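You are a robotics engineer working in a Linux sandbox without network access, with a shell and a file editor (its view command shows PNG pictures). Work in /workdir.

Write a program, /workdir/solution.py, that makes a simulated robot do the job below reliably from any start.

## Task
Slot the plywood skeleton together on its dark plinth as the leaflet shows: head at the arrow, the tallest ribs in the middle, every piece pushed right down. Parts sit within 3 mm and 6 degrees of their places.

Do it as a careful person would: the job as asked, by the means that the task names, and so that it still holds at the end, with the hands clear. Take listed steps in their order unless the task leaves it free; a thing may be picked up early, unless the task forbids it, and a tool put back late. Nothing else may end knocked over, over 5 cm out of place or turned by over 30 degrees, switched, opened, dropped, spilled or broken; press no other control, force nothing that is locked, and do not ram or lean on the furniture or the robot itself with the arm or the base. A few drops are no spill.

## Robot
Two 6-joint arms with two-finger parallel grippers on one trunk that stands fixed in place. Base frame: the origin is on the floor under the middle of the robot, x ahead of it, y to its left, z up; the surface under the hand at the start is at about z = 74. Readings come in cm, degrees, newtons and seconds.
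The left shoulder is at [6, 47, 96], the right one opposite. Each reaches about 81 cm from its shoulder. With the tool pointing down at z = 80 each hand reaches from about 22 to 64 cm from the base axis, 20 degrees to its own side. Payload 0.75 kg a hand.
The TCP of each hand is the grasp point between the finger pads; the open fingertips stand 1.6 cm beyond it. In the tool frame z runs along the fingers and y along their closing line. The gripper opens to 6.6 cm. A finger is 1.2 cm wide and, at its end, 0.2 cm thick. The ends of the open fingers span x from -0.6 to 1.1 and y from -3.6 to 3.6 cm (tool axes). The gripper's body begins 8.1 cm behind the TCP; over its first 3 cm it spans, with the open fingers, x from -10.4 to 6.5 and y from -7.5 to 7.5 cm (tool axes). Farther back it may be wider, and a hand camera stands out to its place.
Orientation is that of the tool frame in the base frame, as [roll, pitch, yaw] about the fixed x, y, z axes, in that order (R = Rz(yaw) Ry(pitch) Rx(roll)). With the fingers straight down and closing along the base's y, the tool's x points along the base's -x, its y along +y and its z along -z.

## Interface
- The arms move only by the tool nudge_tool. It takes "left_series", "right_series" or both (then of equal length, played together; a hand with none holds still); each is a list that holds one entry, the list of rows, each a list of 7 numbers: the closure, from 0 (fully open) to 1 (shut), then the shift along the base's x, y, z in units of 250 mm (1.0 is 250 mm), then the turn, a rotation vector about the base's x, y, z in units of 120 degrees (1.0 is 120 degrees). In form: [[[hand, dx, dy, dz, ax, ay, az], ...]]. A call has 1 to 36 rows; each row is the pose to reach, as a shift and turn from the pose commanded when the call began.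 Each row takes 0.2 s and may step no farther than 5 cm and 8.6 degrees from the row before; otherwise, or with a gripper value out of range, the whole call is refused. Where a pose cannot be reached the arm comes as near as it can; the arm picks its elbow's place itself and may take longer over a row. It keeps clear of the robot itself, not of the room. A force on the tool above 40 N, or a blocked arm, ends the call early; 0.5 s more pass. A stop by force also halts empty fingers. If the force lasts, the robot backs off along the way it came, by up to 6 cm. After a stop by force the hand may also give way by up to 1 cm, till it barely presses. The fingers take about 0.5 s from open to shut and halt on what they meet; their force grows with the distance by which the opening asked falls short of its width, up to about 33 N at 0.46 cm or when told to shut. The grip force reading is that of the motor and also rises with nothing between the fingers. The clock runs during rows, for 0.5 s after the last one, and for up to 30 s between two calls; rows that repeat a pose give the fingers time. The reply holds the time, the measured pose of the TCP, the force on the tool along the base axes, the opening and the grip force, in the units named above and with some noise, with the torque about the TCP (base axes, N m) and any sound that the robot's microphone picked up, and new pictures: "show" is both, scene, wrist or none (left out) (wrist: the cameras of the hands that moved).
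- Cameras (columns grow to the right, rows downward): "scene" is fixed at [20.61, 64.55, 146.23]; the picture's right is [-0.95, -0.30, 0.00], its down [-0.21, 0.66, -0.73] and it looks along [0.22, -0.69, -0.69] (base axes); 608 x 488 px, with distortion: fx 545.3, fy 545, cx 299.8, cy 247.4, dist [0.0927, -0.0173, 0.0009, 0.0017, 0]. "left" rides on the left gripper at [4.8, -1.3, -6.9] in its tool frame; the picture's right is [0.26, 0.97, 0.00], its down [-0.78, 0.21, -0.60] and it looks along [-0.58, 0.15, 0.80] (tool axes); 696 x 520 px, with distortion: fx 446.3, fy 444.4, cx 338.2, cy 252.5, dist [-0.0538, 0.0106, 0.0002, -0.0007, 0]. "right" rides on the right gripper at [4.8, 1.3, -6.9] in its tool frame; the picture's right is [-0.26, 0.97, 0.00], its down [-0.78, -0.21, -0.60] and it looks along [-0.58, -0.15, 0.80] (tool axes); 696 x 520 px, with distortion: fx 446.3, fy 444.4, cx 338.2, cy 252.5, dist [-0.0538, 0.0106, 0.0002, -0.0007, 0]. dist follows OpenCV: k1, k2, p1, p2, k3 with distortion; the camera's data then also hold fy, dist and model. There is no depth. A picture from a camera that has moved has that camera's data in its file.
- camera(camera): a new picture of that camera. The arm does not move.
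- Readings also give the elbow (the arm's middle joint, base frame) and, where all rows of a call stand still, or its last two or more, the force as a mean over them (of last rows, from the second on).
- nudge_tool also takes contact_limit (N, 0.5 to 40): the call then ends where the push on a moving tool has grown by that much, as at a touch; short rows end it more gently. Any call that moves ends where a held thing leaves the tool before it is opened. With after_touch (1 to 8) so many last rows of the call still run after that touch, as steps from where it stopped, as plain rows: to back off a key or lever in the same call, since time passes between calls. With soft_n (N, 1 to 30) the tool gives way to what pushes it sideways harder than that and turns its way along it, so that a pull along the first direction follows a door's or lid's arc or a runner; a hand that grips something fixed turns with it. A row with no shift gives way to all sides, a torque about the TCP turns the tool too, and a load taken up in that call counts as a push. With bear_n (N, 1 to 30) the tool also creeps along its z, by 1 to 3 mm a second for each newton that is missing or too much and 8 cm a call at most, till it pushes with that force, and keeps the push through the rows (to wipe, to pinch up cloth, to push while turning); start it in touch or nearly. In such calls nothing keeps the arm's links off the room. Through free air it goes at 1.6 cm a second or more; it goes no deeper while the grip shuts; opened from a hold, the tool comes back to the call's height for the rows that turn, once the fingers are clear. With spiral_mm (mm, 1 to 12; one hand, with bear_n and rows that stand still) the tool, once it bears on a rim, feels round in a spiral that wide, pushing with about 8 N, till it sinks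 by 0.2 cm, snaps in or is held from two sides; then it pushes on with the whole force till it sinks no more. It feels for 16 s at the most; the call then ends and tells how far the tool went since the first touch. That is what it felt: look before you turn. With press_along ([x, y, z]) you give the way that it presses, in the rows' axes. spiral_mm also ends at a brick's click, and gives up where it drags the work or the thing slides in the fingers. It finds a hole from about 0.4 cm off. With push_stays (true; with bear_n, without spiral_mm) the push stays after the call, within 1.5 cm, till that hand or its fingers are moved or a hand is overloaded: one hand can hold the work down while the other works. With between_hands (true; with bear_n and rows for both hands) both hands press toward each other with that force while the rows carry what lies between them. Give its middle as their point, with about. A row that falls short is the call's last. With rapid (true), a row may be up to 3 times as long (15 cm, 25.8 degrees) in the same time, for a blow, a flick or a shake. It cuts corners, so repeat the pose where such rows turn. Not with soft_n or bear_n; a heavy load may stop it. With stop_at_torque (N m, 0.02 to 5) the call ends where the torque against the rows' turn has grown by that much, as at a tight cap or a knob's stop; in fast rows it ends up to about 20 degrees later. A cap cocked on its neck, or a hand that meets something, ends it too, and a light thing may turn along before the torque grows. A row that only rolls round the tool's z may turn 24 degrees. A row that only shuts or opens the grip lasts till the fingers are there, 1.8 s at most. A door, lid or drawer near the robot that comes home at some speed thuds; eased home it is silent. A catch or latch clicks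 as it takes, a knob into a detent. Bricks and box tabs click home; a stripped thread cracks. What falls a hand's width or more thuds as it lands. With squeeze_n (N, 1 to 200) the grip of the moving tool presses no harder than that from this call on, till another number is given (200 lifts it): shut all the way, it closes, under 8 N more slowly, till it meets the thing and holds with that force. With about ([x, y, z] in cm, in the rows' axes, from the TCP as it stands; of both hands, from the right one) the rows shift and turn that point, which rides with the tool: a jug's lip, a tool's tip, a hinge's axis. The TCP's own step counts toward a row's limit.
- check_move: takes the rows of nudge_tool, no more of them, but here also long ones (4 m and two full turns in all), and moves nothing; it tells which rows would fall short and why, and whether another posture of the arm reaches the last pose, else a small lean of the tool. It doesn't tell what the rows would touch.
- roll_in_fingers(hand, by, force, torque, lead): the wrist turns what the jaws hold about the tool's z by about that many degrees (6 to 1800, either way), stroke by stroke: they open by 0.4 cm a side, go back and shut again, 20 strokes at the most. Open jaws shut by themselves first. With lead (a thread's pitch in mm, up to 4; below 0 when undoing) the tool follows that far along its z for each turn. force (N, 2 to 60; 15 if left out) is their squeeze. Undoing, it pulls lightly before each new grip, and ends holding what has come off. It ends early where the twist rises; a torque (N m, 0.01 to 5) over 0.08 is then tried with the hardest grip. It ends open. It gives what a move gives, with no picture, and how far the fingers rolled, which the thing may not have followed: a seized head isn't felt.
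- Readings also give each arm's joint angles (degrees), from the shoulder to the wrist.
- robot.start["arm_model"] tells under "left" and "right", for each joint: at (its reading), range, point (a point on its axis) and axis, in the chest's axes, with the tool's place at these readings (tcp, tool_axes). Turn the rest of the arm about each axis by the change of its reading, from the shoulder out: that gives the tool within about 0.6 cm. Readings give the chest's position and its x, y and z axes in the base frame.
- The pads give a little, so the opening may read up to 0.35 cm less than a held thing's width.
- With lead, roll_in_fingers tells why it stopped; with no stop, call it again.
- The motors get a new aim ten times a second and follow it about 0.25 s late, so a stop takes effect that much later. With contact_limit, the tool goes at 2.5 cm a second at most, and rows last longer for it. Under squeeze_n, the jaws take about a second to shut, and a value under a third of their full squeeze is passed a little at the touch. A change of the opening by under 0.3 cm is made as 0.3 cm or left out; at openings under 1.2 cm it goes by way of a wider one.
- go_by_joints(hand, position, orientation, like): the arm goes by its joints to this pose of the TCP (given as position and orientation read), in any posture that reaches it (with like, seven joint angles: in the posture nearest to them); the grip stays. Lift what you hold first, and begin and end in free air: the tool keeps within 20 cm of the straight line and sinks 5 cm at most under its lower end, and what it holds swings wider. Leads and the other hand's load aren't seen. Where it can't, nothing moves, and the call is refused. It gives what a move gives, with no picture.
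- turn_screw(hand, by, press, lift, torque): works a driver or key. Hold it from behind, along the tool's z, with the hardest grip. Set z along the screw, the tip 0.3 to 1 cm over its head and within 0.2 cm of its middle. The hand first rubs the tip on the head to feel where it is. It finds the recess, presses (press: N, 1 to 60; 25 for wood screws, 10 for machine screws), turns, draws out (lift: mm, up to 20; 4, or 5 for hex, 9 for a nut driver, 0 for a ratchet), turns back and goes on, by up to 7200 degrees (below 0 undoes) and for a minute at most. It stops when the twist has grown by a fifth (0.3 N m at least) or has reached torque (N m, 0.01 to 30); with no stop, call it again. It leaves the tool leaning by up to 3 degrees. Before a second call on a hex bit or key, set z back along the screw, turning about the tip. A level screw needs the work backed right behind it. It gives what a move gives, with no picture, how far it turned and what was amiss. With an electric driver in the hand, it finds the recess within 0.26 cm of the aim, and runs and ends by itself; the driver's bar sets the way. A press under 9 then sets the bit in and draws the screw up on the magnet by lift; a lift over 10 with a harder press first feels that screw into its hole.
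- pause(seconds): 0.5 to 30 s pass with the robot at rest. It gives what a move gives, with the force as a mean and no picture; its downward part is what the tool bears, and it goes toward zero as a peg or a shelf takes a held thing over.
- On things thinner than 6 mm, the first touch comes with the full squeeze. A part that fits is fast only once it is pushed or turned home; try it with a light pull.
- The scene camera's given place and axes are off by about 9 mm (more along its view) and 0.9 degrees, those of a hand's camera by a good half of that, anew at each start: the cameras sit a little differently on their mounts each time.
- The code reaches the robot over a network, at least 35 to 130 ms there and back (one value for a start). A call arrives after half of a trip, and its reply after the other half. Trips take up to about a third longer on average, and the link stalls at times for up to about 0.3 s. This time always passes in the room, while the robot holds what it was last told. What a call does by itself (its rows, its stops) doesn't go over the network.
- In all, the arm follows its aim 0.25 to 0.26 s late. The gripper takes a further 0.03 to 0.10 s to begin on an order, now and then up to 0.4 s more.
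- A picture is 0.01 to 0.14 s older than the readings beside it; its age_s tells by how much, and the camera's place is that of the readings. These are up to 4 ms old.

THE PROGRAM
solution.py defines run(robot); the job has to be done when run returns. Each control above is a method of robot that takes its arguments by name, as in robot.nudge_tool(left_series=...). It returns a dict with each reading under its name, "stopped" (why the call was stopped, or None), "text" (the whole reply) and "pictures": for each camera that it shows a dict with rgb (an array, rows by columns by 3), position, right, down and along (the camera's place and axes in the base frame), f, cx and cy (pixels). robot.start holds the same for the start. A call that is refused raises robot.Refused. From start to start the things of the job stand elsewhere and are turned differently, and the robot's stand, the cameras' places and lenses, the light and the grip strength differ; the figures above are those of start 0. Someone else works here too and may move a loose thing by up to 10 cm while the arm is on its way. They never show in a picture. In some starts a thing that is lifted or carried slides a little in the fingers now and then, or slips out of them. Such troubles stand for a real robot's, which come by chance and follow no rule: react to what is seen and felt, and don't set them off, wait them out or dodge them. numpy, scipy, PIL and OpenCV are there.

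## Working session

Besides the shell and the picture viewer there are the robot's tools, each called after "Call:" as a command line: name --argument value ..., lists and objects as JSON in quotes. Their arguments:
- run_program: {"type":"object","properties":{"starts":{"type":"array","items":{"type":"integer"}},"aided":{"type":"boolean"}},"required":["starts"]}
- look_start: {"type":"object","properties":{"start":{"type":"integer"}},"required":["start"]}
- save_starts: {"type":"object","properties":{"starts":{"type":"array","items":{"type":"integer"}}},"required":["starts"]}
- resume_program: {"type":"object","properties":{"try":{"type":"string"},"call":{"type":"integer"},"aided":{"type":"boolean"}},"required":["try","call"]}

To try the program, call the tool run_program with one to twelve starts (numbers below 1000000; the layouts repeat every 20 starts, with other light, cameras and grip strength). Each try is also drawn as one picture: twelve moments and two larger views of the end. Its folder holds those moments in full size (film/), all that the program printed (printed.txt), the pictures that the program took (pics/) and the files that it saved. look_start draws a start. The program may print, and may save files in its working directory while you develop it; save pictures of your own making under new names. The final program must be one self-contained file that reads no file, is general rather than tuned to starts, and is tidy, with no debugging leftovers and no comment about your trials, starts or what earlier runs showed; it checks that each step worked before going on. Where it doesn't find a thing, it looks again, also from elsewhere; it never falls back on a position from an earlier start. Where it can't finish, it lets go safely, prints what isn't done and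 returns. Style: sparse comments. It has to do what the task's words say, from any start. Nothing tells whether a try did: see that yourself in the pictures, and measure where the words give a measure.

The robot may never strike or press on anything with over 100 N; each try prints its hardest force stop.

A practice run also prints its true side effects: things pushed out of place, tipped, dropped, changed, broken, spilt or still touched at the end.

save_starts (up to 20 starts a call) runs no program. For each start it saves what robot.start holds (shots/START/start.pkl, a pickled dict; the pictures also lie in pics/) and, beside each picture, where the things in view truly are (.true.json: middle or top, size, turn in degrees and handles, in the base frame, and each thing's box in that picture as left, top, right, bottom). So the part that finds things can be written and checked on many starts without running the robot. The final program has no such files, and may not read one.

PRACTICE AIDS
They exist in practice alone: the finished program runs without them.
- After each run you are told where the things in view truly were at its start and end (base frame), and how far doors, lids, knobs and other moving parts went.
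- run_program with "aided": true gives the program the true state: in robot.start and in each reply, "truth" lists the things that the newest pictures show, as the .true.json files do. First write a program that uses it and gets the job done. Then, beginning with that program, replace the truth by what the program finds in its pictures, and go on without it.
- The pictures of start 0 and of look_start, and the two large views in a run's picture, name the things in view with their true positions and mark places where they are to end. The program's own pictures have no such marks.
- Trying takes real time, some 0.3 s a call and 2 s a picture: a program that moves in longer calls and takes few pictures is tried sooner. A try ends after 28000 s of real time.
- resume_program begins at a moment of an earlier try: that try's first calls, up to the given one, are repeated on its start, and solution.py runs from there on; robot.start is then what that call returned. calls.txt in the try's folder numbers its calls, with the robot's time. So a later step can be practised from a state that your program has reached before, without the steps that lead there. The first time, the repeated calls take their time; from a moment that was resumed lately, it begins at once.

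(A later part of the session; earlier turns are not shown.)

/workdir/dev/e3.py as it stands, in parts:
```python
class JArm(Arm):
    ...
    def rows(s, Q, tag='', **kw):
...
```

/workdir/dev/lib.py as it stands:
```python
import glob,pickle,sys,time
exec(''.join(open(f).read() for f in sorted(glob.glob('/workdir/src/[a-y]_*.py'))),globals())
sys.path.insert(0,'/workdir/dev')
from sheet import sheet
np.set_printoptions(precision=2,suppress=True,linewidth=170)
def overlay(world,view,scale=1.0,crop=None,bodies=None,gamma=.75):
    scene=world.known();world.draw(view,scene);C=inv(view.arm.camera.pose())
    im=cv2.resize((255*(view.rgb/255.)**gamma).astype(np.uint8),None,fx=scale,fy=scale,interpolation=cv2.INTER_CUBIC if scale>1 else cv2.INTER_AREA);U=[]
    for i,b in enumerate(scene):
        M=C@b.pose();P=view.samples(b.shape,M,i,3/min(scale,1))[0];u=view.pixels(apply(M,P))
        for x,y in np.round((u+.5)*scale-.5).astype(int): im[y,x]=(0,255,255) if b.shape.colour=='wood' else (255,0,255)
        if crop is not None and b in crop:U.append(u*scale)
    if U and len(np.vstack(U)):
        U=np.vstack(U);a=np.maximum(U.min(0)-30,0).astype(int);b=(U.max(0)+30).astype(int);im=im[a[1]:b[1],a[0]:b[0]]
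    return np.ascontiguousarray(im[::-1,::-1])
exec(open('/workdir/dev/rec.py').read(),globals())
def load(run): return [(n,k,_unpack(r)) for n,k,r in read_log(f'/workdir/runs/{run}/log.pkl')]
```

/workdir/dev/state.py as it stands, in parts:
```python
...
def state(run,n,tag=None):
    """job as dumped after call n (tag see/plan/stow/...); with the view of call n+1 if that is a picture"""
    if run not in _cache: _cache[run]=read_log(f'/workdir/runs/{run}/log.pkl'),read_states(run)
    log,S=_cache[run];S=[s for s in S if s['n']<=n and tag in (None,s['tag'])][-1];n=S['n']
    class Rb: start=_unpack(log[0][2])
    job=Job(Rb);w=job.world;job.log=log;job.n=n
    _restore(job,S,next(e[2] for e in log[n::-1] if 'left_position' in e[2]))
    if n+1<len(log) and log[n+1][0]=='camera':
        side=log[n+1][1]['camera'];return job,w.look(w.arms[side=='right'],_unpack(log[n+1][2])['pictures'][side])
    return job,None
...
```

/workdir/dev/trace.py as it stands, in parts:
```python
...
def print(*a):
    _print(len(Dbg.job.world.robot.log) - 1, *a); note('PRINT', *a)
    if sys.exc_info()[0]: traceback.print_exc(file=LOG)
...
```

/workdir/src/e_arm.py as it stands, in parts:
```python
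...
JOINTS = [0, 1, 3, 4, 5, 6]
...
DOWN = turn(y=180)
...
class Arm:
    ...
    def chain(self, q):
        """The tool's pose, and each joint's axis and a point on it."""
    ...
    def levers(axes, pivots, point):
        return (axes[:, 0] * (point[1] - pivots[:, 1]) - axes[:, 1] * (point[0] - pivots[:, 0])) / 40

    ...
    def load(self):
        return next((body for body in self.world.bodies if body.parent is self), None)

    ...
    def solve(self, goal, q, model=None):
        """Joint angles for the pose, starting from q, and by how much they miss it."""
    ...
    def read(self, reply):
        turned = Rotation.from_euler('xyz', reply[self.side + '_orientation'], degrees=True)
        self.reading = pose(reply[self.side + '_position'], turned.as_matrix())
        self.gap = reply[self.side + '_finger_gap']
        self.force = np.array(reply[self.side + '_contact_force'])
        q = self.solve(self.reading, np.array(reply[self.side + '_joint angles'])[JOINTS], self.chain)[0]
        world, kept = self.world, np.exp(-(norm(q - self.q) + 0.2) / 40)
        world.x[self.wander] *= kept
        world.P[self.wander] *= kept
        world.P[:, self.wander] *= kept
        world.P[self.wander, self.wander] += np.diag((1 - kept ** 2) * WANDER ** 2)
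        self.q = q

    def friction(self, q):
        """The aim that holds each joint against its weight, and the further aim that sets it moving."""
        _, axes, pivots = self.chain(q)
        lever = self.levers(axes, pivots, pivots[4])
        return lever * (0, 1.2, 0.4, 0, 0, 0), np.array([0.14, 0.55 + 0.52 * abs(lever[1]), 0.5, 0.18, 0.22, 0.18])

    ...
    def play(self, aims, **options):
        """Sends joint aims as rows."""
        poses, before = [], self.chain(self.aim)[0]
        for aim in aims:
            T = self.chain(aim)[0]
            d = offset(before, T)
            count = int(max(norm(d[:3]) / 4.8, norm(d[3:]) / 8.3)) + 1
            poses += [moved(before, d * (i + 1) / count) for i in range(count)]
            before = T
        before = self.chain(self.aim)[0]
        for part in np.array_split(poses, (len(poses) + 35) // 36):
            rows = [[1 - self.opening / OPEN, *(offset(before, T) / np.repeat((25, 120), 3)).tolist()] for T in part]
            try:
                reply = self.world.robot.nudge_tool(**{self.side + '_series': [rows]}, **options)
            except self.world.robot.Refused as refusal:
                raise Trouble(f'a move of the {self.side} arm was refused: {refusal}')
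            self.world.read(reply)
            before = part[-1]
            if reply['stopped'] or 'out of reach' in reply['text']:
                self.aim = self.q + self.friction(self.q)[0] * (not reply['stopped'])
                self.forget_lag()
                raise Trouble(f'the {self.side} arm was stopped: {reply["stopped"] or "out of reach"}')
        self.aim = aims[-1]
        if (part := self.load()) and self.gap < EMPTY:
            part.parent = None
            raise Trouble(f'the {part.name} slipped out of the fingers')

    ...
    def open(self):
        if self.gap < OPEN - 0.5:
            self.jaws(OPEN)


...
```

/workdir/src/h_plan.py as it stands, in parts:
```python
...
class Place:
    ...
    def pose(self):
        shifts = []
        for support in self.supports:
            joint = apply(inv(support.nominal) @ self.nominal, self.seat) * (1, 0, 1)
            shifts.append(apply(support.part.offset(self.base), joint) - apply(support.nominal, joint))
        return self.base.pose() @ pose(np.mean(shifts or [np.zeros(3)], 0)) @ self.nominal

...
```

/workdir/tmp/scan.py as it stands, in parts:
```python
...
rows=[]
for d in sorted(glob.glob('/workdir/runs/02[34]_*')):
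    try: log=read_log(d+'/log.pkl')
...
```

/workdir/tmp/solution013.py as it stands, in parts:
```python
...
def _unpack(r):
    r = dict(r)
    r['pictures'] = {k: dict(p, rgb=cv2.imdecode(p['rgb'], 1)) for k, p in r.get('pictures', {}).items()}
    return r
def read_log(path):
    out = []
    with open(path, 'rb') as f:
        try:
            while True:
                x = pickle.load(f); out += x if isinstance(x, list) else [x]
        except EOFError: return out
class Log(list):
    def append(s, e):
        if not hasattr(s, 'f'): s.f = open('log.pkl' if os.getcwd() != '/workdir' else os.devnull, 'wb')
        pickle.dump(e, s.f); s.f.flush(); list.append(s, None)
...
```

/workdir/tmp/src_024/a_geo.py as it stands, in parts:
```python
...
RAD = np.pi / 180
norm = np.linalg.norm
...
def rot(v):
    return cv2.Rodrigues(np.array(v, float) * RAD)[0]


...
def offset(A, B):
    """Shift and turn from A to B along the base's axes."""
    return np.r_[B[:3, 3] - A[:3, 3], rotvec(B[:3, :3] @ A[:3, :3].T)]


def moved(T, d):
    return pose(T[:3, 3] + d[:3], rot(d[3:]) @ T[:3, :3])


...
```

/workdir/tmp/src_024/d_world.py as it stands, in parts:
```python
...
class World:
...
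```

```bash
cd /workdir; cat > tmp/j29.py <<'E'
exec(open('/workdir/dev/state.py').read())
job,_=state('024_start29',549);a=job.world.arms[0];print('lag',a.lag.T,'aim-q',a.aim-a.q,'friction',a.friction(a.q),a.q)
for i in range(545,560):
    e=job.log[i]
    if e[0]=='nudge_tool':
        r=e[2];rows=np.array(e[1]['left_series'][0]);print(i,len(rows),'cmd',rows[-1,1:4]*250,rows[-1,4:]*120,'q',np.array(r['left_joint angles'])[JOINTS],'z',r['left_position'][2],e[1].get('squeeze_n'))
E
python tmp/j29.py
```

```text
lag [[-0.14  0.34 -1.7   0.44  1.17  0.05]
 [ 0.    0.03 -0.01  0.03  0.02  0.  ]] aim-q [-0.05 -2.9  -1.01  0.63  0.97 -0.27] friction (array([-0.  , -1.76, -0.3 ,  0.  ,  0.  , -0.  ]), array([0.14, 1.31, 0.5 , 0.18, 0.22, 0.18])) [ 42.3   58.86  31.94  16.08  78.61 -58.43]
545 1 cmd [-1.98 -2.28  0.88] [-0.44  0.19 -1.04] q [ 42.2  59.1  29.7  16.   81.  -58.7] z 88.0 None
546 1 cmd [ 5.62  2.07 25.93] [-1.34 -2.07  1.39] q [ 42.2  58.9  30.   15.8  80.5 -58. ] z 88.14 None
547 1 cmd [ -5.5    0.45 -29.22] [ 1.77  2.71 -0.58] q [ 42.2  59.7  29.   16.2  81.7 -58. ] z 87.72 None
548 1 cmd [ 4.3  -1.44 29.53] [-1.8  -2.74  0.27] q [ 42.2  58.9  30.1  15.9  80.6 -57.9] z 88.14 None
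549 5 cmd [ -2.44  -2.51 -10.53] [-0.26  0.29 -0.35] q [ 42.3  58.7  32.2  16.1  78.5 -58.5] z 87.13 None
551 5 cmd [ 2.87  2.16 -3.62] [-2.41  0.36  0.64] q [ 41.6  57.1  36.4  18.5  75.  -60. ] z 86.86 None
552 3 cmd [-0.73 -0.59 -1.18] [ 0.15 -0.16 -0.14] q [ 41.6  56.9  37.2  18.5  74.5 -60.1] z 86.67 None
553 1 cmd [ 0.08 -0.03 -0.49] [-0. -0.  0.] q [ 41.6  56.8  37.4  18.5  74.4 -60.2] z 86.67 None
554 2 cmd [-0.04 -0.76 -9.99] [0.61 0.85 0.14] q [ 41.6  56.8  35.9  18.5  75.2 -60.1] z 87.5 1
555 9 cmd [1.26 0.93 2.76] [-0.77 -0.72  0.03] q [ 41.5  56.4  37.8  18.9  73.4 -60.7] z 86.97 None
557 2 cmd [ 0.86 -2.57  0.34] [-0.14  0.01 -0.1 ] q [ 41.5  56.4  36.2  18.9  74.3 -60.5] z 87.83 200
558 1 cmd [ 1.94 -1.9  12.49] [-0.64 -0.61  0.  ] q [ 41.5  56.4  33.5  18.9  75.7 -60.1] z 89.37 None
559 8 cmd [-18.53  14.68  12.62] [13.92 -2.07  0.34] q [ 45.5  61.3  22.8   6.1  89.7 -53.6] z 88.5 None
```

```bash
cd /workdir; cat > tmp/lagdata.py <<'E'
exec(open('/workdir/dev/state.py').read())
out={}
for d in sorted(glob.glob('/workdir/runs/02[34]_*')):
    try: log=read_log(d+'/log.pkl')
    except Exception as e: continue
    class Rb: start=_unpack(log[0][2])
    w=World(Rb)
    for a in w.arms:
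        C=a.chain(a.aim)[0];aim=a.aim.copy();q=a.q.copy();rec=[];q0=q.copy()
        for i,e in enumerate(log):
            r=e[2]
            if e[0]!='nudge_tool' or a.side+'_series' not in e[1]: continue
            if r['stopped'] or 'out of reach' in r['text']: break
            rows=np.array(e[1][a.side+'_series'][0])[:,1:]*np.repeat((25,120),3)
            aims=[aim]
            for row in rows: aims.append(a.solve(moved(C,row),aims[-1],a.chain)[0])
            C=moved(C,rows[-1]);aim=aims[-1];a.read(r)
            A=np.array(aims);way=np.zeros(6)
            for j in range(6):
                # last direction and how far the aim went that way
                k=len(A)-1;s=np.sign(A[-1,j]-A[max(k-4,0),j])
                while k>0 and s*(A[k,j]-A[k-1,j])>-.02:k-=1
                if s*(A[-1,j]-A[k,j])>(4 if k and j==1 else 1.5 if k else .3) and (k or s*(a.q[j]-q[j])>.4): way[j]=s
            T,ax,pv=a.chain(a.q);J=np.c_[np.cross(ax,T[:3,3]-pv)*RAD,ax].T
            B=np.eye(6);B[3:,3:]=T[:3,:3]
            rec.append(dict(i=i,q=a.q.copy(),lag=aim-a.q,way=way,Ji=np.linalg.solve(J,B),lw=a.levers(ax,pv,pv[4]),lt=a.levers(ax,pv,T[:3,3]),le=a.levers(ax,pv,pv[2]),n=len(rows),held=r[a.side+'_finger_gap']<5.5 and e[1][a.side+'_series'][0][-1][0]==1,z=T[2,3],qr=np.array(r[a.side+'_joint angles'])[JOINTS]))
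            q=a.q.copy()
        out[d[-11:],a.side]=rec
pickle.dump(out,open('/workdir/tmp/lagdata.pkl','wb'))
E
time python tmp/lagdata.py; cat > tmp/lagfit.py <<'E'
import pickle,numpy as np
np.set_printoptions(precision=2,suppress=True,linewidth=170)
D=pickle.load(open('/workdir/tmp/lagdata.pkl','rb'))
def feats(r,j): return [r['lw'][j],r['lt'][j],r['le'][j]*(j==1),r['way'][j],r['way'][j]*abs(r['lt'][j])]
for key,rec in D.items():
    rec=[r for r in rec if r['n']>8 or not r['held']]
    X=[];y=[];js=[]
    for r in rec:
        for j in range(6):
            if r['way'][j]:
                f=np.zeros((6,5));f[j]=feats(r,j);X.append(np.r_[f.ravel(),r['Ji'][j]]);y.append(r['lag'][j]);js.append(j)
    X,y,js=np.array(X),np.array(y),np.array(js);res=[]
    for n in (30,36):
        w=np.ones(len(y))
        for _ in range(4):
            p=np.linalg.solve(X[:,:n].T@(X[:,:n]*w[:,None])+1e-3*np.eye(n),X[:,:n].T@(w*y));e=y-X[:,:n]@p;w=1/(1+(e/.4)**2)
        res.append(np.array([1.48*np.median(abs(e[js==j])) for j in range(6)]))
    print(key[0],key[1][0],len(y),res[0],res[1],'delta',p[30:],'sh',p[5:10],'el',p[10:15])
E
python tmp/lagfit.py
```

```text
023_start15 l 50 [0.13 0.11 0.11 0.36 0.28 0.37] [0.16 0.06 0.14 0.05 0.1  0.26] delta [-0.    0.09  0.28  0.31 -0.21 -0.09] sh [-1.13  2.05  0.44  0.    0.94] el [ 1.49 -0.84  0.    0.7  -0.28]
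023_start15 r 64 [0.21 0.15 0.18 0.16 0.3  0.4 ] [0.09 0.12 0.03 0.11 0.07 0.18] delta [-0.03 -0.04  0.32 -0.32 -0.3   0.06] sh [0.39 0.51 0.63 0.16 0.8 ] el [ 0.57 -0.15  0.    1.01 -0.78]
023_start16 l 195 [0.24 0.17 0.17 0.29 0.44 0.37] [0.11 0.08 0.12 0.19 0.22 0.25] delta [-0.08  0.02  0.23  0.29 -0.21  0.03] sh [0.3  0.7  0.38 0.1  0.82] el [-0.38  0.89  0.   -0.16  0.77]
023_start16 r 513 [0.41 0.47 1.06 0.73 1.65 0.45] [0.19 0.32 0.26 0.3  0.42 0.3 ] delta [ 0.06 -0.06  1.33  0.45 -1.09  0.01] sh [ 6.17 -5.06 -0.26  0.42  0.51] el [ 1.27 -0.98  0.    0.84 -0.76]
023_start17 l 529 [0.23 0.31 0.39 0.35 0.46 0.44] [0.12 0.22 0.25 0.15 0.2  0.22] delta [-0.08  0.1   0.26  0.25 -0.27 -0.04] sh [0.27 0.57 0.61 0.33 0.59] el [0.08 0.46 0.   0.26 0.27]
023_start17 r 244 [0.27 0.28 0.29 0.26 0.51 0.35] [0.16 0.18 0.19 0.19 0.17 0.21] delta [-0.02 -0.02  0.31 -0.29 -0.15 -0.04] sh [0.29 0.68 0.41 0.53 0.43] el [-0.02  0.56  0.   -0.31  0.89]
023_start18 l 414 [0.17 0.15 0.25 0.26 0.28 0.31] [0.12 0.1  0.21 0.17 0.21 0.2 ] delta [-0.07  0.01  0.19  0.1  -0.32 -0.06] sh [0.54 0.51 0.36 0.23 0.74] el [ 0.19  0.39  0.    0.42 -0.08]
023_start18 r 351 [0.24 0.16 0.33 0.44 0.46 0.43] [0.13 0.12 0.14 0.18 0.18 0.23] delta [-0.03  0.02  0.32 -0.33 -0.31 -0.03] sh [-0.34  1.28  0.39  0.34  0.68] el [ 1.14 -0.56  0.    0.24  0.38]
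023_start19 l 258 [0.23 0.21 0.23 0.33 0.41 0.41] [0.1  0.14 0.21 0.15 0.22 0.24] delta [-0.03  0.07  0.35  0.26 -0.19 -0.02] sh [0.27 0.72 0.24 0.35 0.66] el [-0.35  0.84  0.   -0.01  0.63]
023_start19 r 347 [0.18 0.23 0.33 0.33 0.47 0.34] [0.11 0.13 0.22 0.17 0.23 0.27] delta [-0.01 -0.02  0.22 -0.24 -0.22 -0.06] sh [0.22 0.88 0.29 0.24 0.76] el [0.24 0.22 0.   0.27 0.36]
023_start20 l 869 [0.26 0.21 0.31 0.32 0.44 0.36] [0.11 0.14 0.17 0.12 0.18 0.2 ] delta [-0.03  0.08  0.26  0.28 -0.22 -0.01] sh [0.71 0.35 0.24 0.21 0.7 ] el [-0.06  0.45  0.    0.67 -0.39]
023_start20 r 928 [0.25 0.22 0.25 0.27 0.39 0.35] [0.11 0.13 0.18 0.13 0.2  0.18] delta [-0.02 -0.01  0.27 -0.21 -0.36 -0.01] sh [1.13 0.07 0.03 0.31 0.67] el [-0.99  1.32  0.    0.26  0.28]
023_start21 l 256 [0.25 0.14 0.19 0.52 0.45 0.47] [0.12 0.11 0.14 0.21 0.24 0.2 ] delta [-0.04  0.03  0.23  0.31 -0.21  0.17] sh [0.18 0.76 0.42 0.51 0.43] el [ 0.94 -0.4   0.    0.28  0.09]
023_start21 r 356 [0.22 0.17 0.35 0.28 0.48 0.33] [0.11 0.17 0.23 0.2  0.28 0.26] delta [ 0.01  0.01  0.22 -0.26 -0.3   0.04] sh [1.11 0.12 0.1  0.46 0.54] el [ 0.12  0.15  0.    0.48 -0.15]
023_start22 l 52 [0.22 0.1  0.3  0.14 0.38 0.21] [0.11 0.09 0.08 0.04 0.15 0.15] delta [-0.12  0.06  0.33  0.35 -0.35  0.14] sh [ 2.07 -1.21  0.48  0.52  0.55] el [ 0.01  0.66  0.   -1.12  2.14]
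023_start22 r 64 [0.11 0.1  0.2  0.15 0.33 0.23] [0.11 0.17 0.11 0.12 0.14 0.13] delta [-0.01 -0.04  0.25 -0.17 -0.21  0.03] sh [ 0.52  0.56  0.86 -0.11  1.15] el [ 1.07 -0.69  0.    2.03 -2.36]
023_start23 l 440 [0.2  0.23 0.32 0.27 0.35 0.42] [0.16 0.14 0.24 0.17 0.21 0.23] delta [-0.06  0.06  0.19  0.22 -0.26 -0.14] sh [0.47 0.59 0.25 0.37 0.6 ] el [-0.14  0.59  0.    0.43 -0.1 ]
023_start23 r 349 [0.26 0.21 0.29 0.37 0.56 0.44] [0.11 0.19 0.2  0.2  0.23 0.29] delta [-0.06 -0.05  0.31 -0.27 -0.07  0.02] sh [-0.07  1.1   0.19  0.33  0.68] el [ 0.96 -0.34  0.    0.19  0.27]
023_start24 l 64 [0.32 0.08 0.1  0.2  0.3  0.37] [0.15 0.09 0.11 0.17 0.12 0.2 ] delta [-0.04  0.02  0.27  0.04 -0.47  0.07] sh [-1.84  2.84  0.34  0.    1.02] el [ 3.   -2.49  0.    0.94 -0.7 ]
023_start24 r 59 [0.32 0.08 0.13 0.19 0.56 0.29] [0.1  0.12 0.11 0.14 0.06 0.25] delta [-0.05 -0.06  0.36 -0.27 -0.25 -0.02] sh [0.38 0.43 0.6  0.51 0.53] el [ 0.72 -0.11  0.   -0.05  0.62]
024_start25 l 479 [0.17 0.24 0.39 0.27 0.33 0.29] [0.12 0.16 0.26 0.19 0.2  0.27] delta [-0.01  0.03  0.27  0.24 -0.37 -0.05] sh [0.55 0.54 0.31 0.25 0.79] el [ 0.11  0.28  0.    0.69 -0.47]
024_start25 r 459 [0.32 0.27 0.33 0.37 0.51 0.57] [0.18 0.15 0.18 0.14 0.2  0.32] delta [ 0.07 -0.04  0.36 -0.38 -0.29  0.05] sh [0.39 0.63 0.34 0.31 0.69] el [-0.34  0.78  0.    0.25  0.31]
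024_start27 l 621 [0.2  0.19 0.33 0.24 0.31 0.33] [0.09 0.11 0.16 0.18 0.19 0.21] delta [-0.05  0.02  0.18  0.16 -0.27 -0.01] sh [0.74 0.35 0.24 0.3  0.74] el [0.15 0.35 0.   0.37 0.05]
024_start27 r 539 [0.32 0.18 0.3  0.31 0.55 0.37] [0.13 0.12 0.19 0.16 0.15 0.23] delta [ 0.02 -0.06  0.35 -0.3  -0.18  0.03] sh [0.52 0.56 0.25 0.17 0.76] el [0.03 0.42 0.   0.36 0.17]
024_start28 l 959 [0.24 0.25 0.25 0.28 0.41 0.32] [0.15 0.13 0.17 0.16 0.17 0.25] delta [-0.05 -0.03  0.28  0.09 -0.46  0.03] sh [0.37 0.69 0.36 0.31 0.72] el [-0.18  0.59  0.    0.19  0.28]
024_start28 r 374 [0.23 0.22 0.37 0.27 0.48 0.3 ] [0.1  0.17 0.19 0.14 0.15 0.22] delta [-0.03 -0.03  0.33 -0.25 -0.18  0.01] sh [0.13 0.96 0.2  0.11 0.81] el [ 0.71 -0.31  0.    0.17  0.34]
024_start29 l 882 [0.34 0.24 0.33 0.38 0.45 0.47] [0.09 0.11 0.15 0.14 0.15 0.21] delta [-0.01  0.11  0.32  0.3  -0.18  0.04] sh [0.3  0.67 0.42 0.25 0.72] el [ 0.41  0.11  0.    0.63 -0.22]
024_start29 r 1024 [0.19 0.18 0.29 0.27 0.44 0.37] [0.09 0.11 0.2  0.14 0.2  0.22] delta [-0.05 -0.07  0.3  -0.21 -0.2  -0.03] sh [0.27 0.64 0.48 0.16 0.74] el [ 0.37  0.15  0.    0.66 -0.26]
024_start32 l 414 [0.24 0.24 0.35 0.37 0.45 0.38] [0.1  0.14 0.18 0.15 0.16 0.24] delta [ 0.01  0.    0.25  0.31 -0.32  0.04] sh [0.26 0.74 0.27 0.33 0.6 ] el [0.47 0.07 0.   0.12 0.47]
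024_start32 r 392 [0.17 0.16 0.33 0.26 0.36 0.34] [0.09 0.13 0.2  0.12 0.19 0.21] delta [-0.07 -0.1   0.26 -0.3  -0.19  0.  ] sh [-0.22  1.06  0.58  0.37  0.68] el [ 0.66 -0.02  0.    0.21  0.29]
024_start39 l 696 [0.29 0.22 0.42 0.25 0.53 0.47] [0.16 0.16 0.24 0.14 0.21 0.25] delta [ 0.01  0.02  0.32  0.38 -0.28 -0.01] sh [0.48 0.72 0.21 0.16 0.88] el [ 0.06  0.26  0.    0.49 -0.06]
024_start39 r 788 [0.28 0.28 0.29 0.31 0.45 0.39] [0.17 0.21 0.24 0.12 0.2  0.31] delta [-0.01  0.05  0.22 -0.24 -0.33  0.03] sh [0.21 0.82 0.32 0.28 0.75] el [ 1.81 -1.31  0.    0.64 -0.23]
024_start41 l 739 [0.29 0.17 0.29 0.36 0.42 0.31] [0.11 0.12 0.16 0.14 0.13 0.2 ] delta [-0.06  0.09  0.29  0.29 -0.16 -0.  ] sh [0.09 0.92 0.28 0.18 0.78] el [ 0.18  0.36  0.    0.46 -0.01]
024_start41 r 893 [0.25 0.17 0.3  0.29 0.5  0.35] [0.12 0.13 0.19 0.15 0.15 0.21] delta [-0.06 -0.06  0.29 -0.23 -0.32 -0.06] sh [-0.11  0.99  0.52  0.28  0.71] el [ 1.07 -0.43  0.    0.3   0.13]
real	0m32.133s
user	0m31.132s
sys	0m1.060s
```

```bash
cd /workdir; cat > tmp/lagfit2.py <<'E'
import pickle,numpy as np
np.set_printoptions(precision=2,suppress=True,linewidth=170)
D=pickle.load(open('/workdir/tmp/lagdata.pkl','rb'))
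keys=[k for k in D if len(D[k])>100 and k!=('023_start16','right')]
def feats(r,j): return [r['lw'][j]*(j in(1,2)),r['lt'][j]*(j in(1,2,3,4)),r['le'][j]*(j==1),1,r['way'][j],r['way'][j]*abs(r['lt'][j])*(j in(1,2,3,4))]
X=[];y=[];js=[];ks=[];W=[];R=[]
for n,key in enumerate(keys):
    for r in D[key]:
        if r['n']>8 or not r['held']:
            for j in range(6):
                if r['way'][j]:
                    f=np.zeros((6,6));f[j]=feats(r,j);d=np.zeros((len(keys),6));d[n]=r['Ji'][j];X.append(np.r_[f.ravel(),d.ravel()]);y.append(r['lag'][j]);js.append(j);ks.append(n);W.append(r['way'][j]);R.append(r)
X,y,js,ks,W=map(np.array,(X,y,js,ks,W));w=np.ones(len(y))
for _ in range(5):
    p=np.linalg.solve(X.T@(X*w[:,None])+1e-2*np.eye(X.shape[1]),X.T@(w*y));e=y-X@p;w=1/(1+(e/.4)**2)
print(p[:36].reshape(6,6));print('res',np.array([1.48*np.median(abs(e[js==j])) for j in range(6)]))
dl=p[36:].reshape(-1,6);Q=np.array([D[k][0]['Ji']@d for k,d in zip(keys,dl)])
for s in('left','right'):
    m=np.array([k[1]==s for k in keys]);print(s,'delta',dl[m].mean(0),'sd',dl[m].std(0))
S=np.array([[np.average((e*W)[(js==j)&(ks==n)],weights=w[(js==j)&(ks==n)]) for j in range(6)] for n in range(len(keys))]);print('slack per run sd',S.std(0));print(S[:,1])
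M=np.array([[np.average((e)[(js==j)&(ks==n)],weights=w[(js==j)&(ks==n)]) for j in range(6)] for n in range(len(keys))]);print('mean per run sd',M.std(0))
exec(open('/workdir/dev/state.py').read())
for k,d in zip(keys,dl):
    f=open('/workdir/runs/%s/log.pkl'%k[0],'rb')
    class Rb: start=_unpack(pickle.load(f)[2])
    a=World(Rb).arms[k[1]=='right'];C=a.chain(a.aim)[0];T=pose(C[:3,3]-d[:3],C[:3,:3]@rot(-d[3:]))
    print(k[0],k[1][0],'cmd-read',offset(a.reading,T),'vs down',offset(DOWN,T)[3:],'joints',a.solve(T,a.q,a.chain)[0]-a.q)
E
python tmp/lagfit2.py
```

```text
[[ 0.    0.    0.    0.    0.16  0.  ]
 [ 0.46  0.68  0.21  0.09  0.27  0.71]
 [ 0.07  0.21  0.   -0.13  0.4   0.05]
 [ 0.    0.85  0.    0.    0.09  0.31]
 [ 0.    0.37  0.   -0.01  0.2   0.2 ]
 [ 0.    0.    0.    0.01  0.19  0.  ]]
res [0.12 0.15 0.2  0.16 0.19 0.23]
left delta [-0.04  0.04  0.27  0.24 -0.27  0.  ] sd [0.02 0.04 0.04 0.08 0.08 0.05]
right delta [-0.02 -0.03  0.29 -0.27 -0.24 -0.02] sd [0.03 0.03 0.04 0.04 0.08 0.03]
slack per run sd [0.02 0.03 0.04 0.02 0.02 0.03]
[-0.06 -0.04 -0.02 -0.01  0.03  0.03  0.   -0.05  0.02  0.01 -0.01  0.03  0.05  0.01  0.05 -0.04  0.04 -0.03 -0.01 -0.07 -0.03  0.05  0.05  0.03 -0.02  0.01]
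mean per run sd [0.02 0.02 0.02 0.03 0.01 0.  ]
023_start16 l cmd-read [-0.01  0.06  0.77 -0.71 -0.9   0.05] vs down [-0.3  -0.4  -0.05] joints [-0.02 -0.87 -0.29 -0.06  0.02  0.03]
023_start17 l cmd-read [-0.02 -0.02  0.57 -0.61 -0.81 -0.04] vs down [-0.31 -0.31 -0.04] joints [ 0.07 -0.65 -0.32 -0.03 -0.04  0.03]
023_start17 r cmd-read [ 0.04  0.06  1.15  1.18 -0.87 -0.04] vs down [ 0.78 -0.37  0.07] joints [ 0.01 -1.17 -0.24 -0.03 -0.06  0.05]
023_start18 l cmd-read [-0.07  0.04  0.74 -0.37 -1.07 -0.02] vs down [-0.26 -0.58 -0.12] joints [-0.04 -0.87 -0.28  0.02  0.01 -0.05]
023_start18 r cmd-read [ 0.05  0.02  1.14  1.16 -0.75 -0.05] vs down [ 0.46 -0.45 -0.05] joints [-0.05 -1.12 -0.33  0.06  0.07 -0.01]
023_start19 l cmd-read [-0.02  0.02  0.86 -1.04 -0.84 -0.  ] vs down [-0.44 -0.44 -0.1 ] joints [ 0.02 -1.02 -0.13 -0.02 -0.18  0.02]
023_start19 r cmd-read [-0.01 -0.02  0.81  0.95 -0.74 -0.08] vs down [ 0.35 -0.35  0.02] joints [-0.02 -0.92 -0.27  0.03 -0.01  0.06]
023_start20 l cmd-read [-0.04  0.07  0.79 -1.05 -0.57  0.01] vs down [-0.35 -0.27  0.01] joints [-0.01 -0.86 -0.34  0.03 -0.    0.01]
023_start20 r cmd-read [ 0.   -0.02  0.8   0.81 -0.84 -0.04] vs down [ 0.51 -0.24  0.06] joints [-0.04 -0.87 -0.31  0.05  0.02 -0.  ]
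023_start21 r cmd-read [-0.07 -0.05  0.67  0.66 -0.79  0.02] vs down [ 0.26 -0.39 -0.08] joints [ 0.01 -0.82 -0.26  0.    0.05 -0.02]
023_start23 l cmd-read [-0.01 -0.01  0.57 -0.6  -0.79 -0.12] vs down [-0.2  -0.39 -0.12] joints [ 0.02 -0.66 -0.35 -0.02  0.01 -0.1 ]
023_start23 r cmd-read [ 0.02 -0.01  1.14  1.19 -0.96  0.01] vs down [ 0.59 -0.56  0.01] joints [ 0.01 -1.16 -0.24 -0.09 -0.12 -0.01]
024_start25 l cmd-read [ 0.05 -0.05  0.81 -0.81 -0.82 -0.04] vs down [-0.31 -0.42 -0.04] joints [-0.02 -0.84 -0.36  0.06  0.04 -0.07]
024_start25 r cmd-read [-0.06  0.04  1.11  1.09 -0.79  0.03] vs down [ 0.39 -0.39  0.03] joints [ 0.09 -1.13 -0.24 -0.01  0.02  0.05]
024_start27 l cmd-read [ 0.07 -0.02  0.45 -0.45 -0.78  0.02] vs down [-0.15 -0.48  0.02] joints [-0.03 -0.58 -0.28 -0.   -0.04 -0.01]
024_start27 r cmd-read [-0.05  0.02  1.14  1.2  -0.86  0.01] vs down [ 0.49 -0.26  0.22] joints [ 0.07 -1.17 -0.2  -0.02 -0.1   0.06]
024_start28 l cmd-read [ 0.02  0.04  0.69 -0.4  -0.95  0.04] vs down [-0.2  -0.45  0.04] joints [-0.09 -0.76 -0.32  0.07  0.05 -0.06]
024_start28 r cmd-read [-0.04 -0.05  1.15  1.25 -0.87 -0.  ] vs down [ 0.45 -0.37 -0.  ] joints [-0.   -1.24 -0.13  0.01 -0.15  0.  ]
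024_start29 l cmd-read [-0.1   0.05  0.77 -1.06 -0.6   0.05] vs down [-0.46 -0.2  -0.05] joints [ 0.07 -0.91 -0.19  0.01 -0.12  0.13]
024_start29 r cmd-read [ 0.1   0.12  0.75  0.81 -0.95 -0.03] vs down [ 0.31 -0.45 -0.03] joints [ 0.04 -0.82 -0.3  -0.02 -0.13  0.08]
024_start32 l cmd-read [-0.1   0.08  0.73 -0.66 -0.82  0.05] vs down [-0.26 -0.32 -0.05] joints [ 0.02 -0.94 -0.15 -0.03  0.04  0.07]
024_start32 r cmd-read [-0.06 -0.09  0.88  1.09 -0.56 -0.01] vs down [ 0.49 -0.27  0.09] joints [-0.01 -0.93 -0.34  0.05  0.04  0.01]
024_start39 l cmd-read [-0.02  0.02  1.   -1.   -0.77  0.01] vs down [-0.4  -0.37 -0.1 ] joints [ 0.02 -0.98 -0.38 -0.02  0.09  0.02]
024_start39 r cmd-read [ 0.04 -0.01  0.74  0.72 -0.76  0.02] vs down [ 0.32 -0.36  0.02] joints [-0.08 -0.88 -0.27  0.06  0.1  -0.11]
024_start41 l cmd-read [-0.05  0.09  0.89 -1.14 -0.63  0.  ] vs down [-0.54 -0.23  0.  ] joints [-0.   -0.96 -0.28  0.01 -0.06  0.  ]
024_start41 r cmd-read [-0.04 -0.02  0.65  0.72 -0.77 -0.07] vs down [ 0.32 -0.57 -0.07] joints [-0.01 -0.82 -0.18  0.05 -0.06  0.06]
```

```bash
cd /workdir; sed -i 's/aim=a.aim.copy();q=a.q.copy();rec/a.aim=a.q+np.array([0,-.9,-.28,0,0,0]);C=a.chain(a.aim)[0];aim=a.aim.copy();q=a.q.copy();rec/' tmp/lagdata.py; python tmp/lagdata.py; cat > tmp/lagfit3.py <<'E'
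import pickle,numpy as np
np.set_printoptions(precision=2,suppress=True,linewidth=170)
D=pickle.load(open('/workdir/tmp/lagdata.pkl','rb'))
keys=[k for k in D if len(D[k])>100 and k!=('023_start16','right')]
P=[]
for j in range(6):
    R=[r for k in keys for r in D[k] if r['way'][j] and (r['n']>8 or not r['held'])];y=np.array([r['lag'][j] for r in R]);W=np.array([r['way'][j] for r in R])
    for mix in (.4,.6,.8):
        l=np.array([mix*r['lt'][j]+(1-mix)*r['lw'][j] for r in R]);X=np.c_[l,W,W*abs(l)];w=np.ones(len(y))
        for _ in range(5): p=np.linalg.solve(X.T@(X*w[:,None])+3*np.diag([1,0,1]),X.T@(w*y));e=y-X@p;w=1/(1+(e/.4)**2)
        print(j,mix,p,'%.3f'%(1.48*np.median(abs(e))),end='   ')
        if mix==.6:P.append(p)
    print()
P=np.array(P)
def sim(q0,q1,s1,R=.16,c0=.25,c1=.08,tau=1e9):
    E=[[] for _ in range(6)];first=[[] for _ in range(6)]
    for k in keys:
        x=np.zeros((6,2));C=np.tile(np.diag([c0,c1])**2,(6,1,1));prev=None
        for r in D[k]:
            tr=0 if prev is None else np.linalg.norm(r['q']-prev);prev=r['q'];l=.6*r['lt']+.4*r['lw']
            for j in range(6):
                kp=np.exp(-tr/tau);x[j,0]*=kp;C[j,0]*=kp;C[j,:,0]*=kp
                C[j]+=np.diag([(q0+q1*tr)**2+(1-kp**2)*c0**2*(tau<1e8),(s1*tr)**2]);w=r['way'][j]
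                if w and (r['n']>8 or not r['held'] or r['z']>86):
                    h=np.array([1,w]);e=r['lag'][j]-P[j]@(l[j],w,w*abs(l[j]))-h@x[j];E[j].append(e)
                    if abs(e)<1.5: g=C[j]@h/(h@C[j]@h+R**2);x[j]+=g*e;C[j]-=np.outer(g,h@C[j])
    return np.array([1.48*np.median(abs(np.array(e))) for e in E])
np.set_printoptions(precision=3)
for a in ((.04,.008,.002),(.02,.002,.0005),(.01,.001,.0002),(0.003,0,0)): print(a,sim(*a))
for tau,c0 in ((100,.12),(300,.12),(300,.2),(40,.1)): print(tau,c0,sim(.01,0,.0002,tau=tau,c0=c0))
E
python tmp/lagfit3.py
```

```text
0 0.4 [0.   0.16 0.  ] 0.138   0 0.6 [0.   0.16 0.  ] 0.138   0 0.8 [0.   0.16 0.  ] 0.138   
1 0.4 [1.17 0.16 0.81] 0.216   1 0.6 [1.16 0.16 0.81] 0.218   1 0.8 [1.14 0.16 0.8 ] 0.219   
2 0.4 [0.4  0.33 0.15] 0.259   2 0.6 [0.4  0.33 0.14] 0.261   2 0.8 [0.39 0.34 0.13] 0.259   
3 0.4 [0.97 0.13 0.37] 0.197   3 0.6 [1.   0.12 0.34] 0.191   3 0.8 [0.94 0.11 0.28] 0.189   
4 0.4 [0.45 0.22 0.16] 0.254   4 0.6 [0.52 0.21 0.18] 0.252   4 0.8 [0.52 0.21 0.18] 0.250   
5 0.4 [0.  0.2 0. ] 0.262   5 0.6 [0.  0.2 0. ] 0.262   5 0.8 [0.  0.2 0. ] 0.262   
(0.04, 0.008, 0.002) [0.192 0.215 0.314 0.265 0.308 0.344]
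(0.02, 0.002, 0.0005) [0.173 0.201 0.279 0.237 0.279 0.304]
(0.01, 0.001, 0.0002) [0.156 0.194 0.262 0.219 0.266 0.281]
(0.003, 0, 0) [0.134 0.176 0.246 0.189 0.254 0.252]
100 0.12 [0.139 0.195 0.256 0.198 0.25  0.256]
300 0.12 [0.138 0.182 0.248 0.195 0.25  0.26 ]
300 0.2 [0.141 0.184 0.252 0.204 0.251 0.262]
40 0.1 [0.138 0.206 0.262 0.202 0.258 0.256]
```

```bash
cd /workdir; cat > tmp/lagfit4.py <<'E'
import pickle,numpy as np
np.set_printoptions(precision=2,suppress=True,linewidth=170)
D=pickle.load(open('/workdir/tmp/lagdata.pkl','rb'))
keys=[k for k in D if len(D[k])>100 and k!=('023_start16','right')]
for name,sel in (('long',lambda r:r['n']>12),('short',lambda r:r['n']<=8 and (not r['held'] or r['z']>87)),('all',lambda r:r['n']>8 or not r['held'])):
  X=[];y=[];js=[]
  for n,key in enumerate(keys):
    for r in D[key]:
        l=.6*r['lt']+.4*r['lw']
        for j in range(6):
            if r['way'][j] and sel(r):
                f=np.zeros((6,3));f[j]=l[j]*(j>0),r['way'][j],r['way'][j]*abs(l[j])*(j>0);d=np.zeros((len(keys),6));d[n]=r['Ji'][j];X.append(np.r_[f.ravel(),d.ravel()]);y.append(r['lag'][j]);js.append(j)
  X,y,js=map(np.array,(X,y,js));w=np.ones(len(y))
  for _ in range(5):
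    p=np.linalg.solve(X.T@(X*w[:,None])+np.diag([.05]*18+[1]*(X.shape[1]-18)),X.T@(w*y));e=y-X@p;w=1/(1+(e/.4)**2)
  print(name,len(y));print(p[:18].reshape(6,3).T);print('res',np.array([1.48*np.median(abs(e[js==j])) for j in range(6)]),'delta',abs(p[18:].reshape(-1,6)).mean(0),p[18:].reshape(-1,6).mean(0))
E
python tmp/lagfit4.py
```

```text
long 9087
[[ 0.    1.11  0.44  1.27  0.83  0.  ]
 [ 0.15  0.31  0.33  0.09  0.19  0.21]
 [ 0.    0.63  0.14  0.67  0.4  -0.  ]]
res [0.12 0.16 0.2  0.15 0.18 0.23] delta [0.03 0.02 0.09 0.1  0.1  0.03] [ 0.01  0.01 -0.03  0.05  0.02 -0.01]
short 3611
[[0.   1.16 0.5  1.16 0.44 0.  ]
 [0.16 0.29 0.39 0.12 0.22 0.16]
 [0.   0.72 0.01 0.21 0.01 0.  ]]
res [0.12 0.16 0.23 0.19 0.23 0.23] delta [0.04 0.05 0.09 0.1  0.11 0.04] [-0.    0.01 -0.04  0.05 -0.01 -0.01]
all 14507
[[ 0.    1.15  0.45  1.42  0.64  0.  ]
 [ 0.16  0.18  0.3   0.09  0.2   0.19]
 [ 0.    0.79  0.18  0.45  0.31 -0.01]]
res [0.12 0.16 0.2  0.16 0.19 0.23] delta [0.02 0.02 0.09 0.1  0.1  0.03] [ 0.    0.01 -0.04  0.05  0.   -0.01]
```

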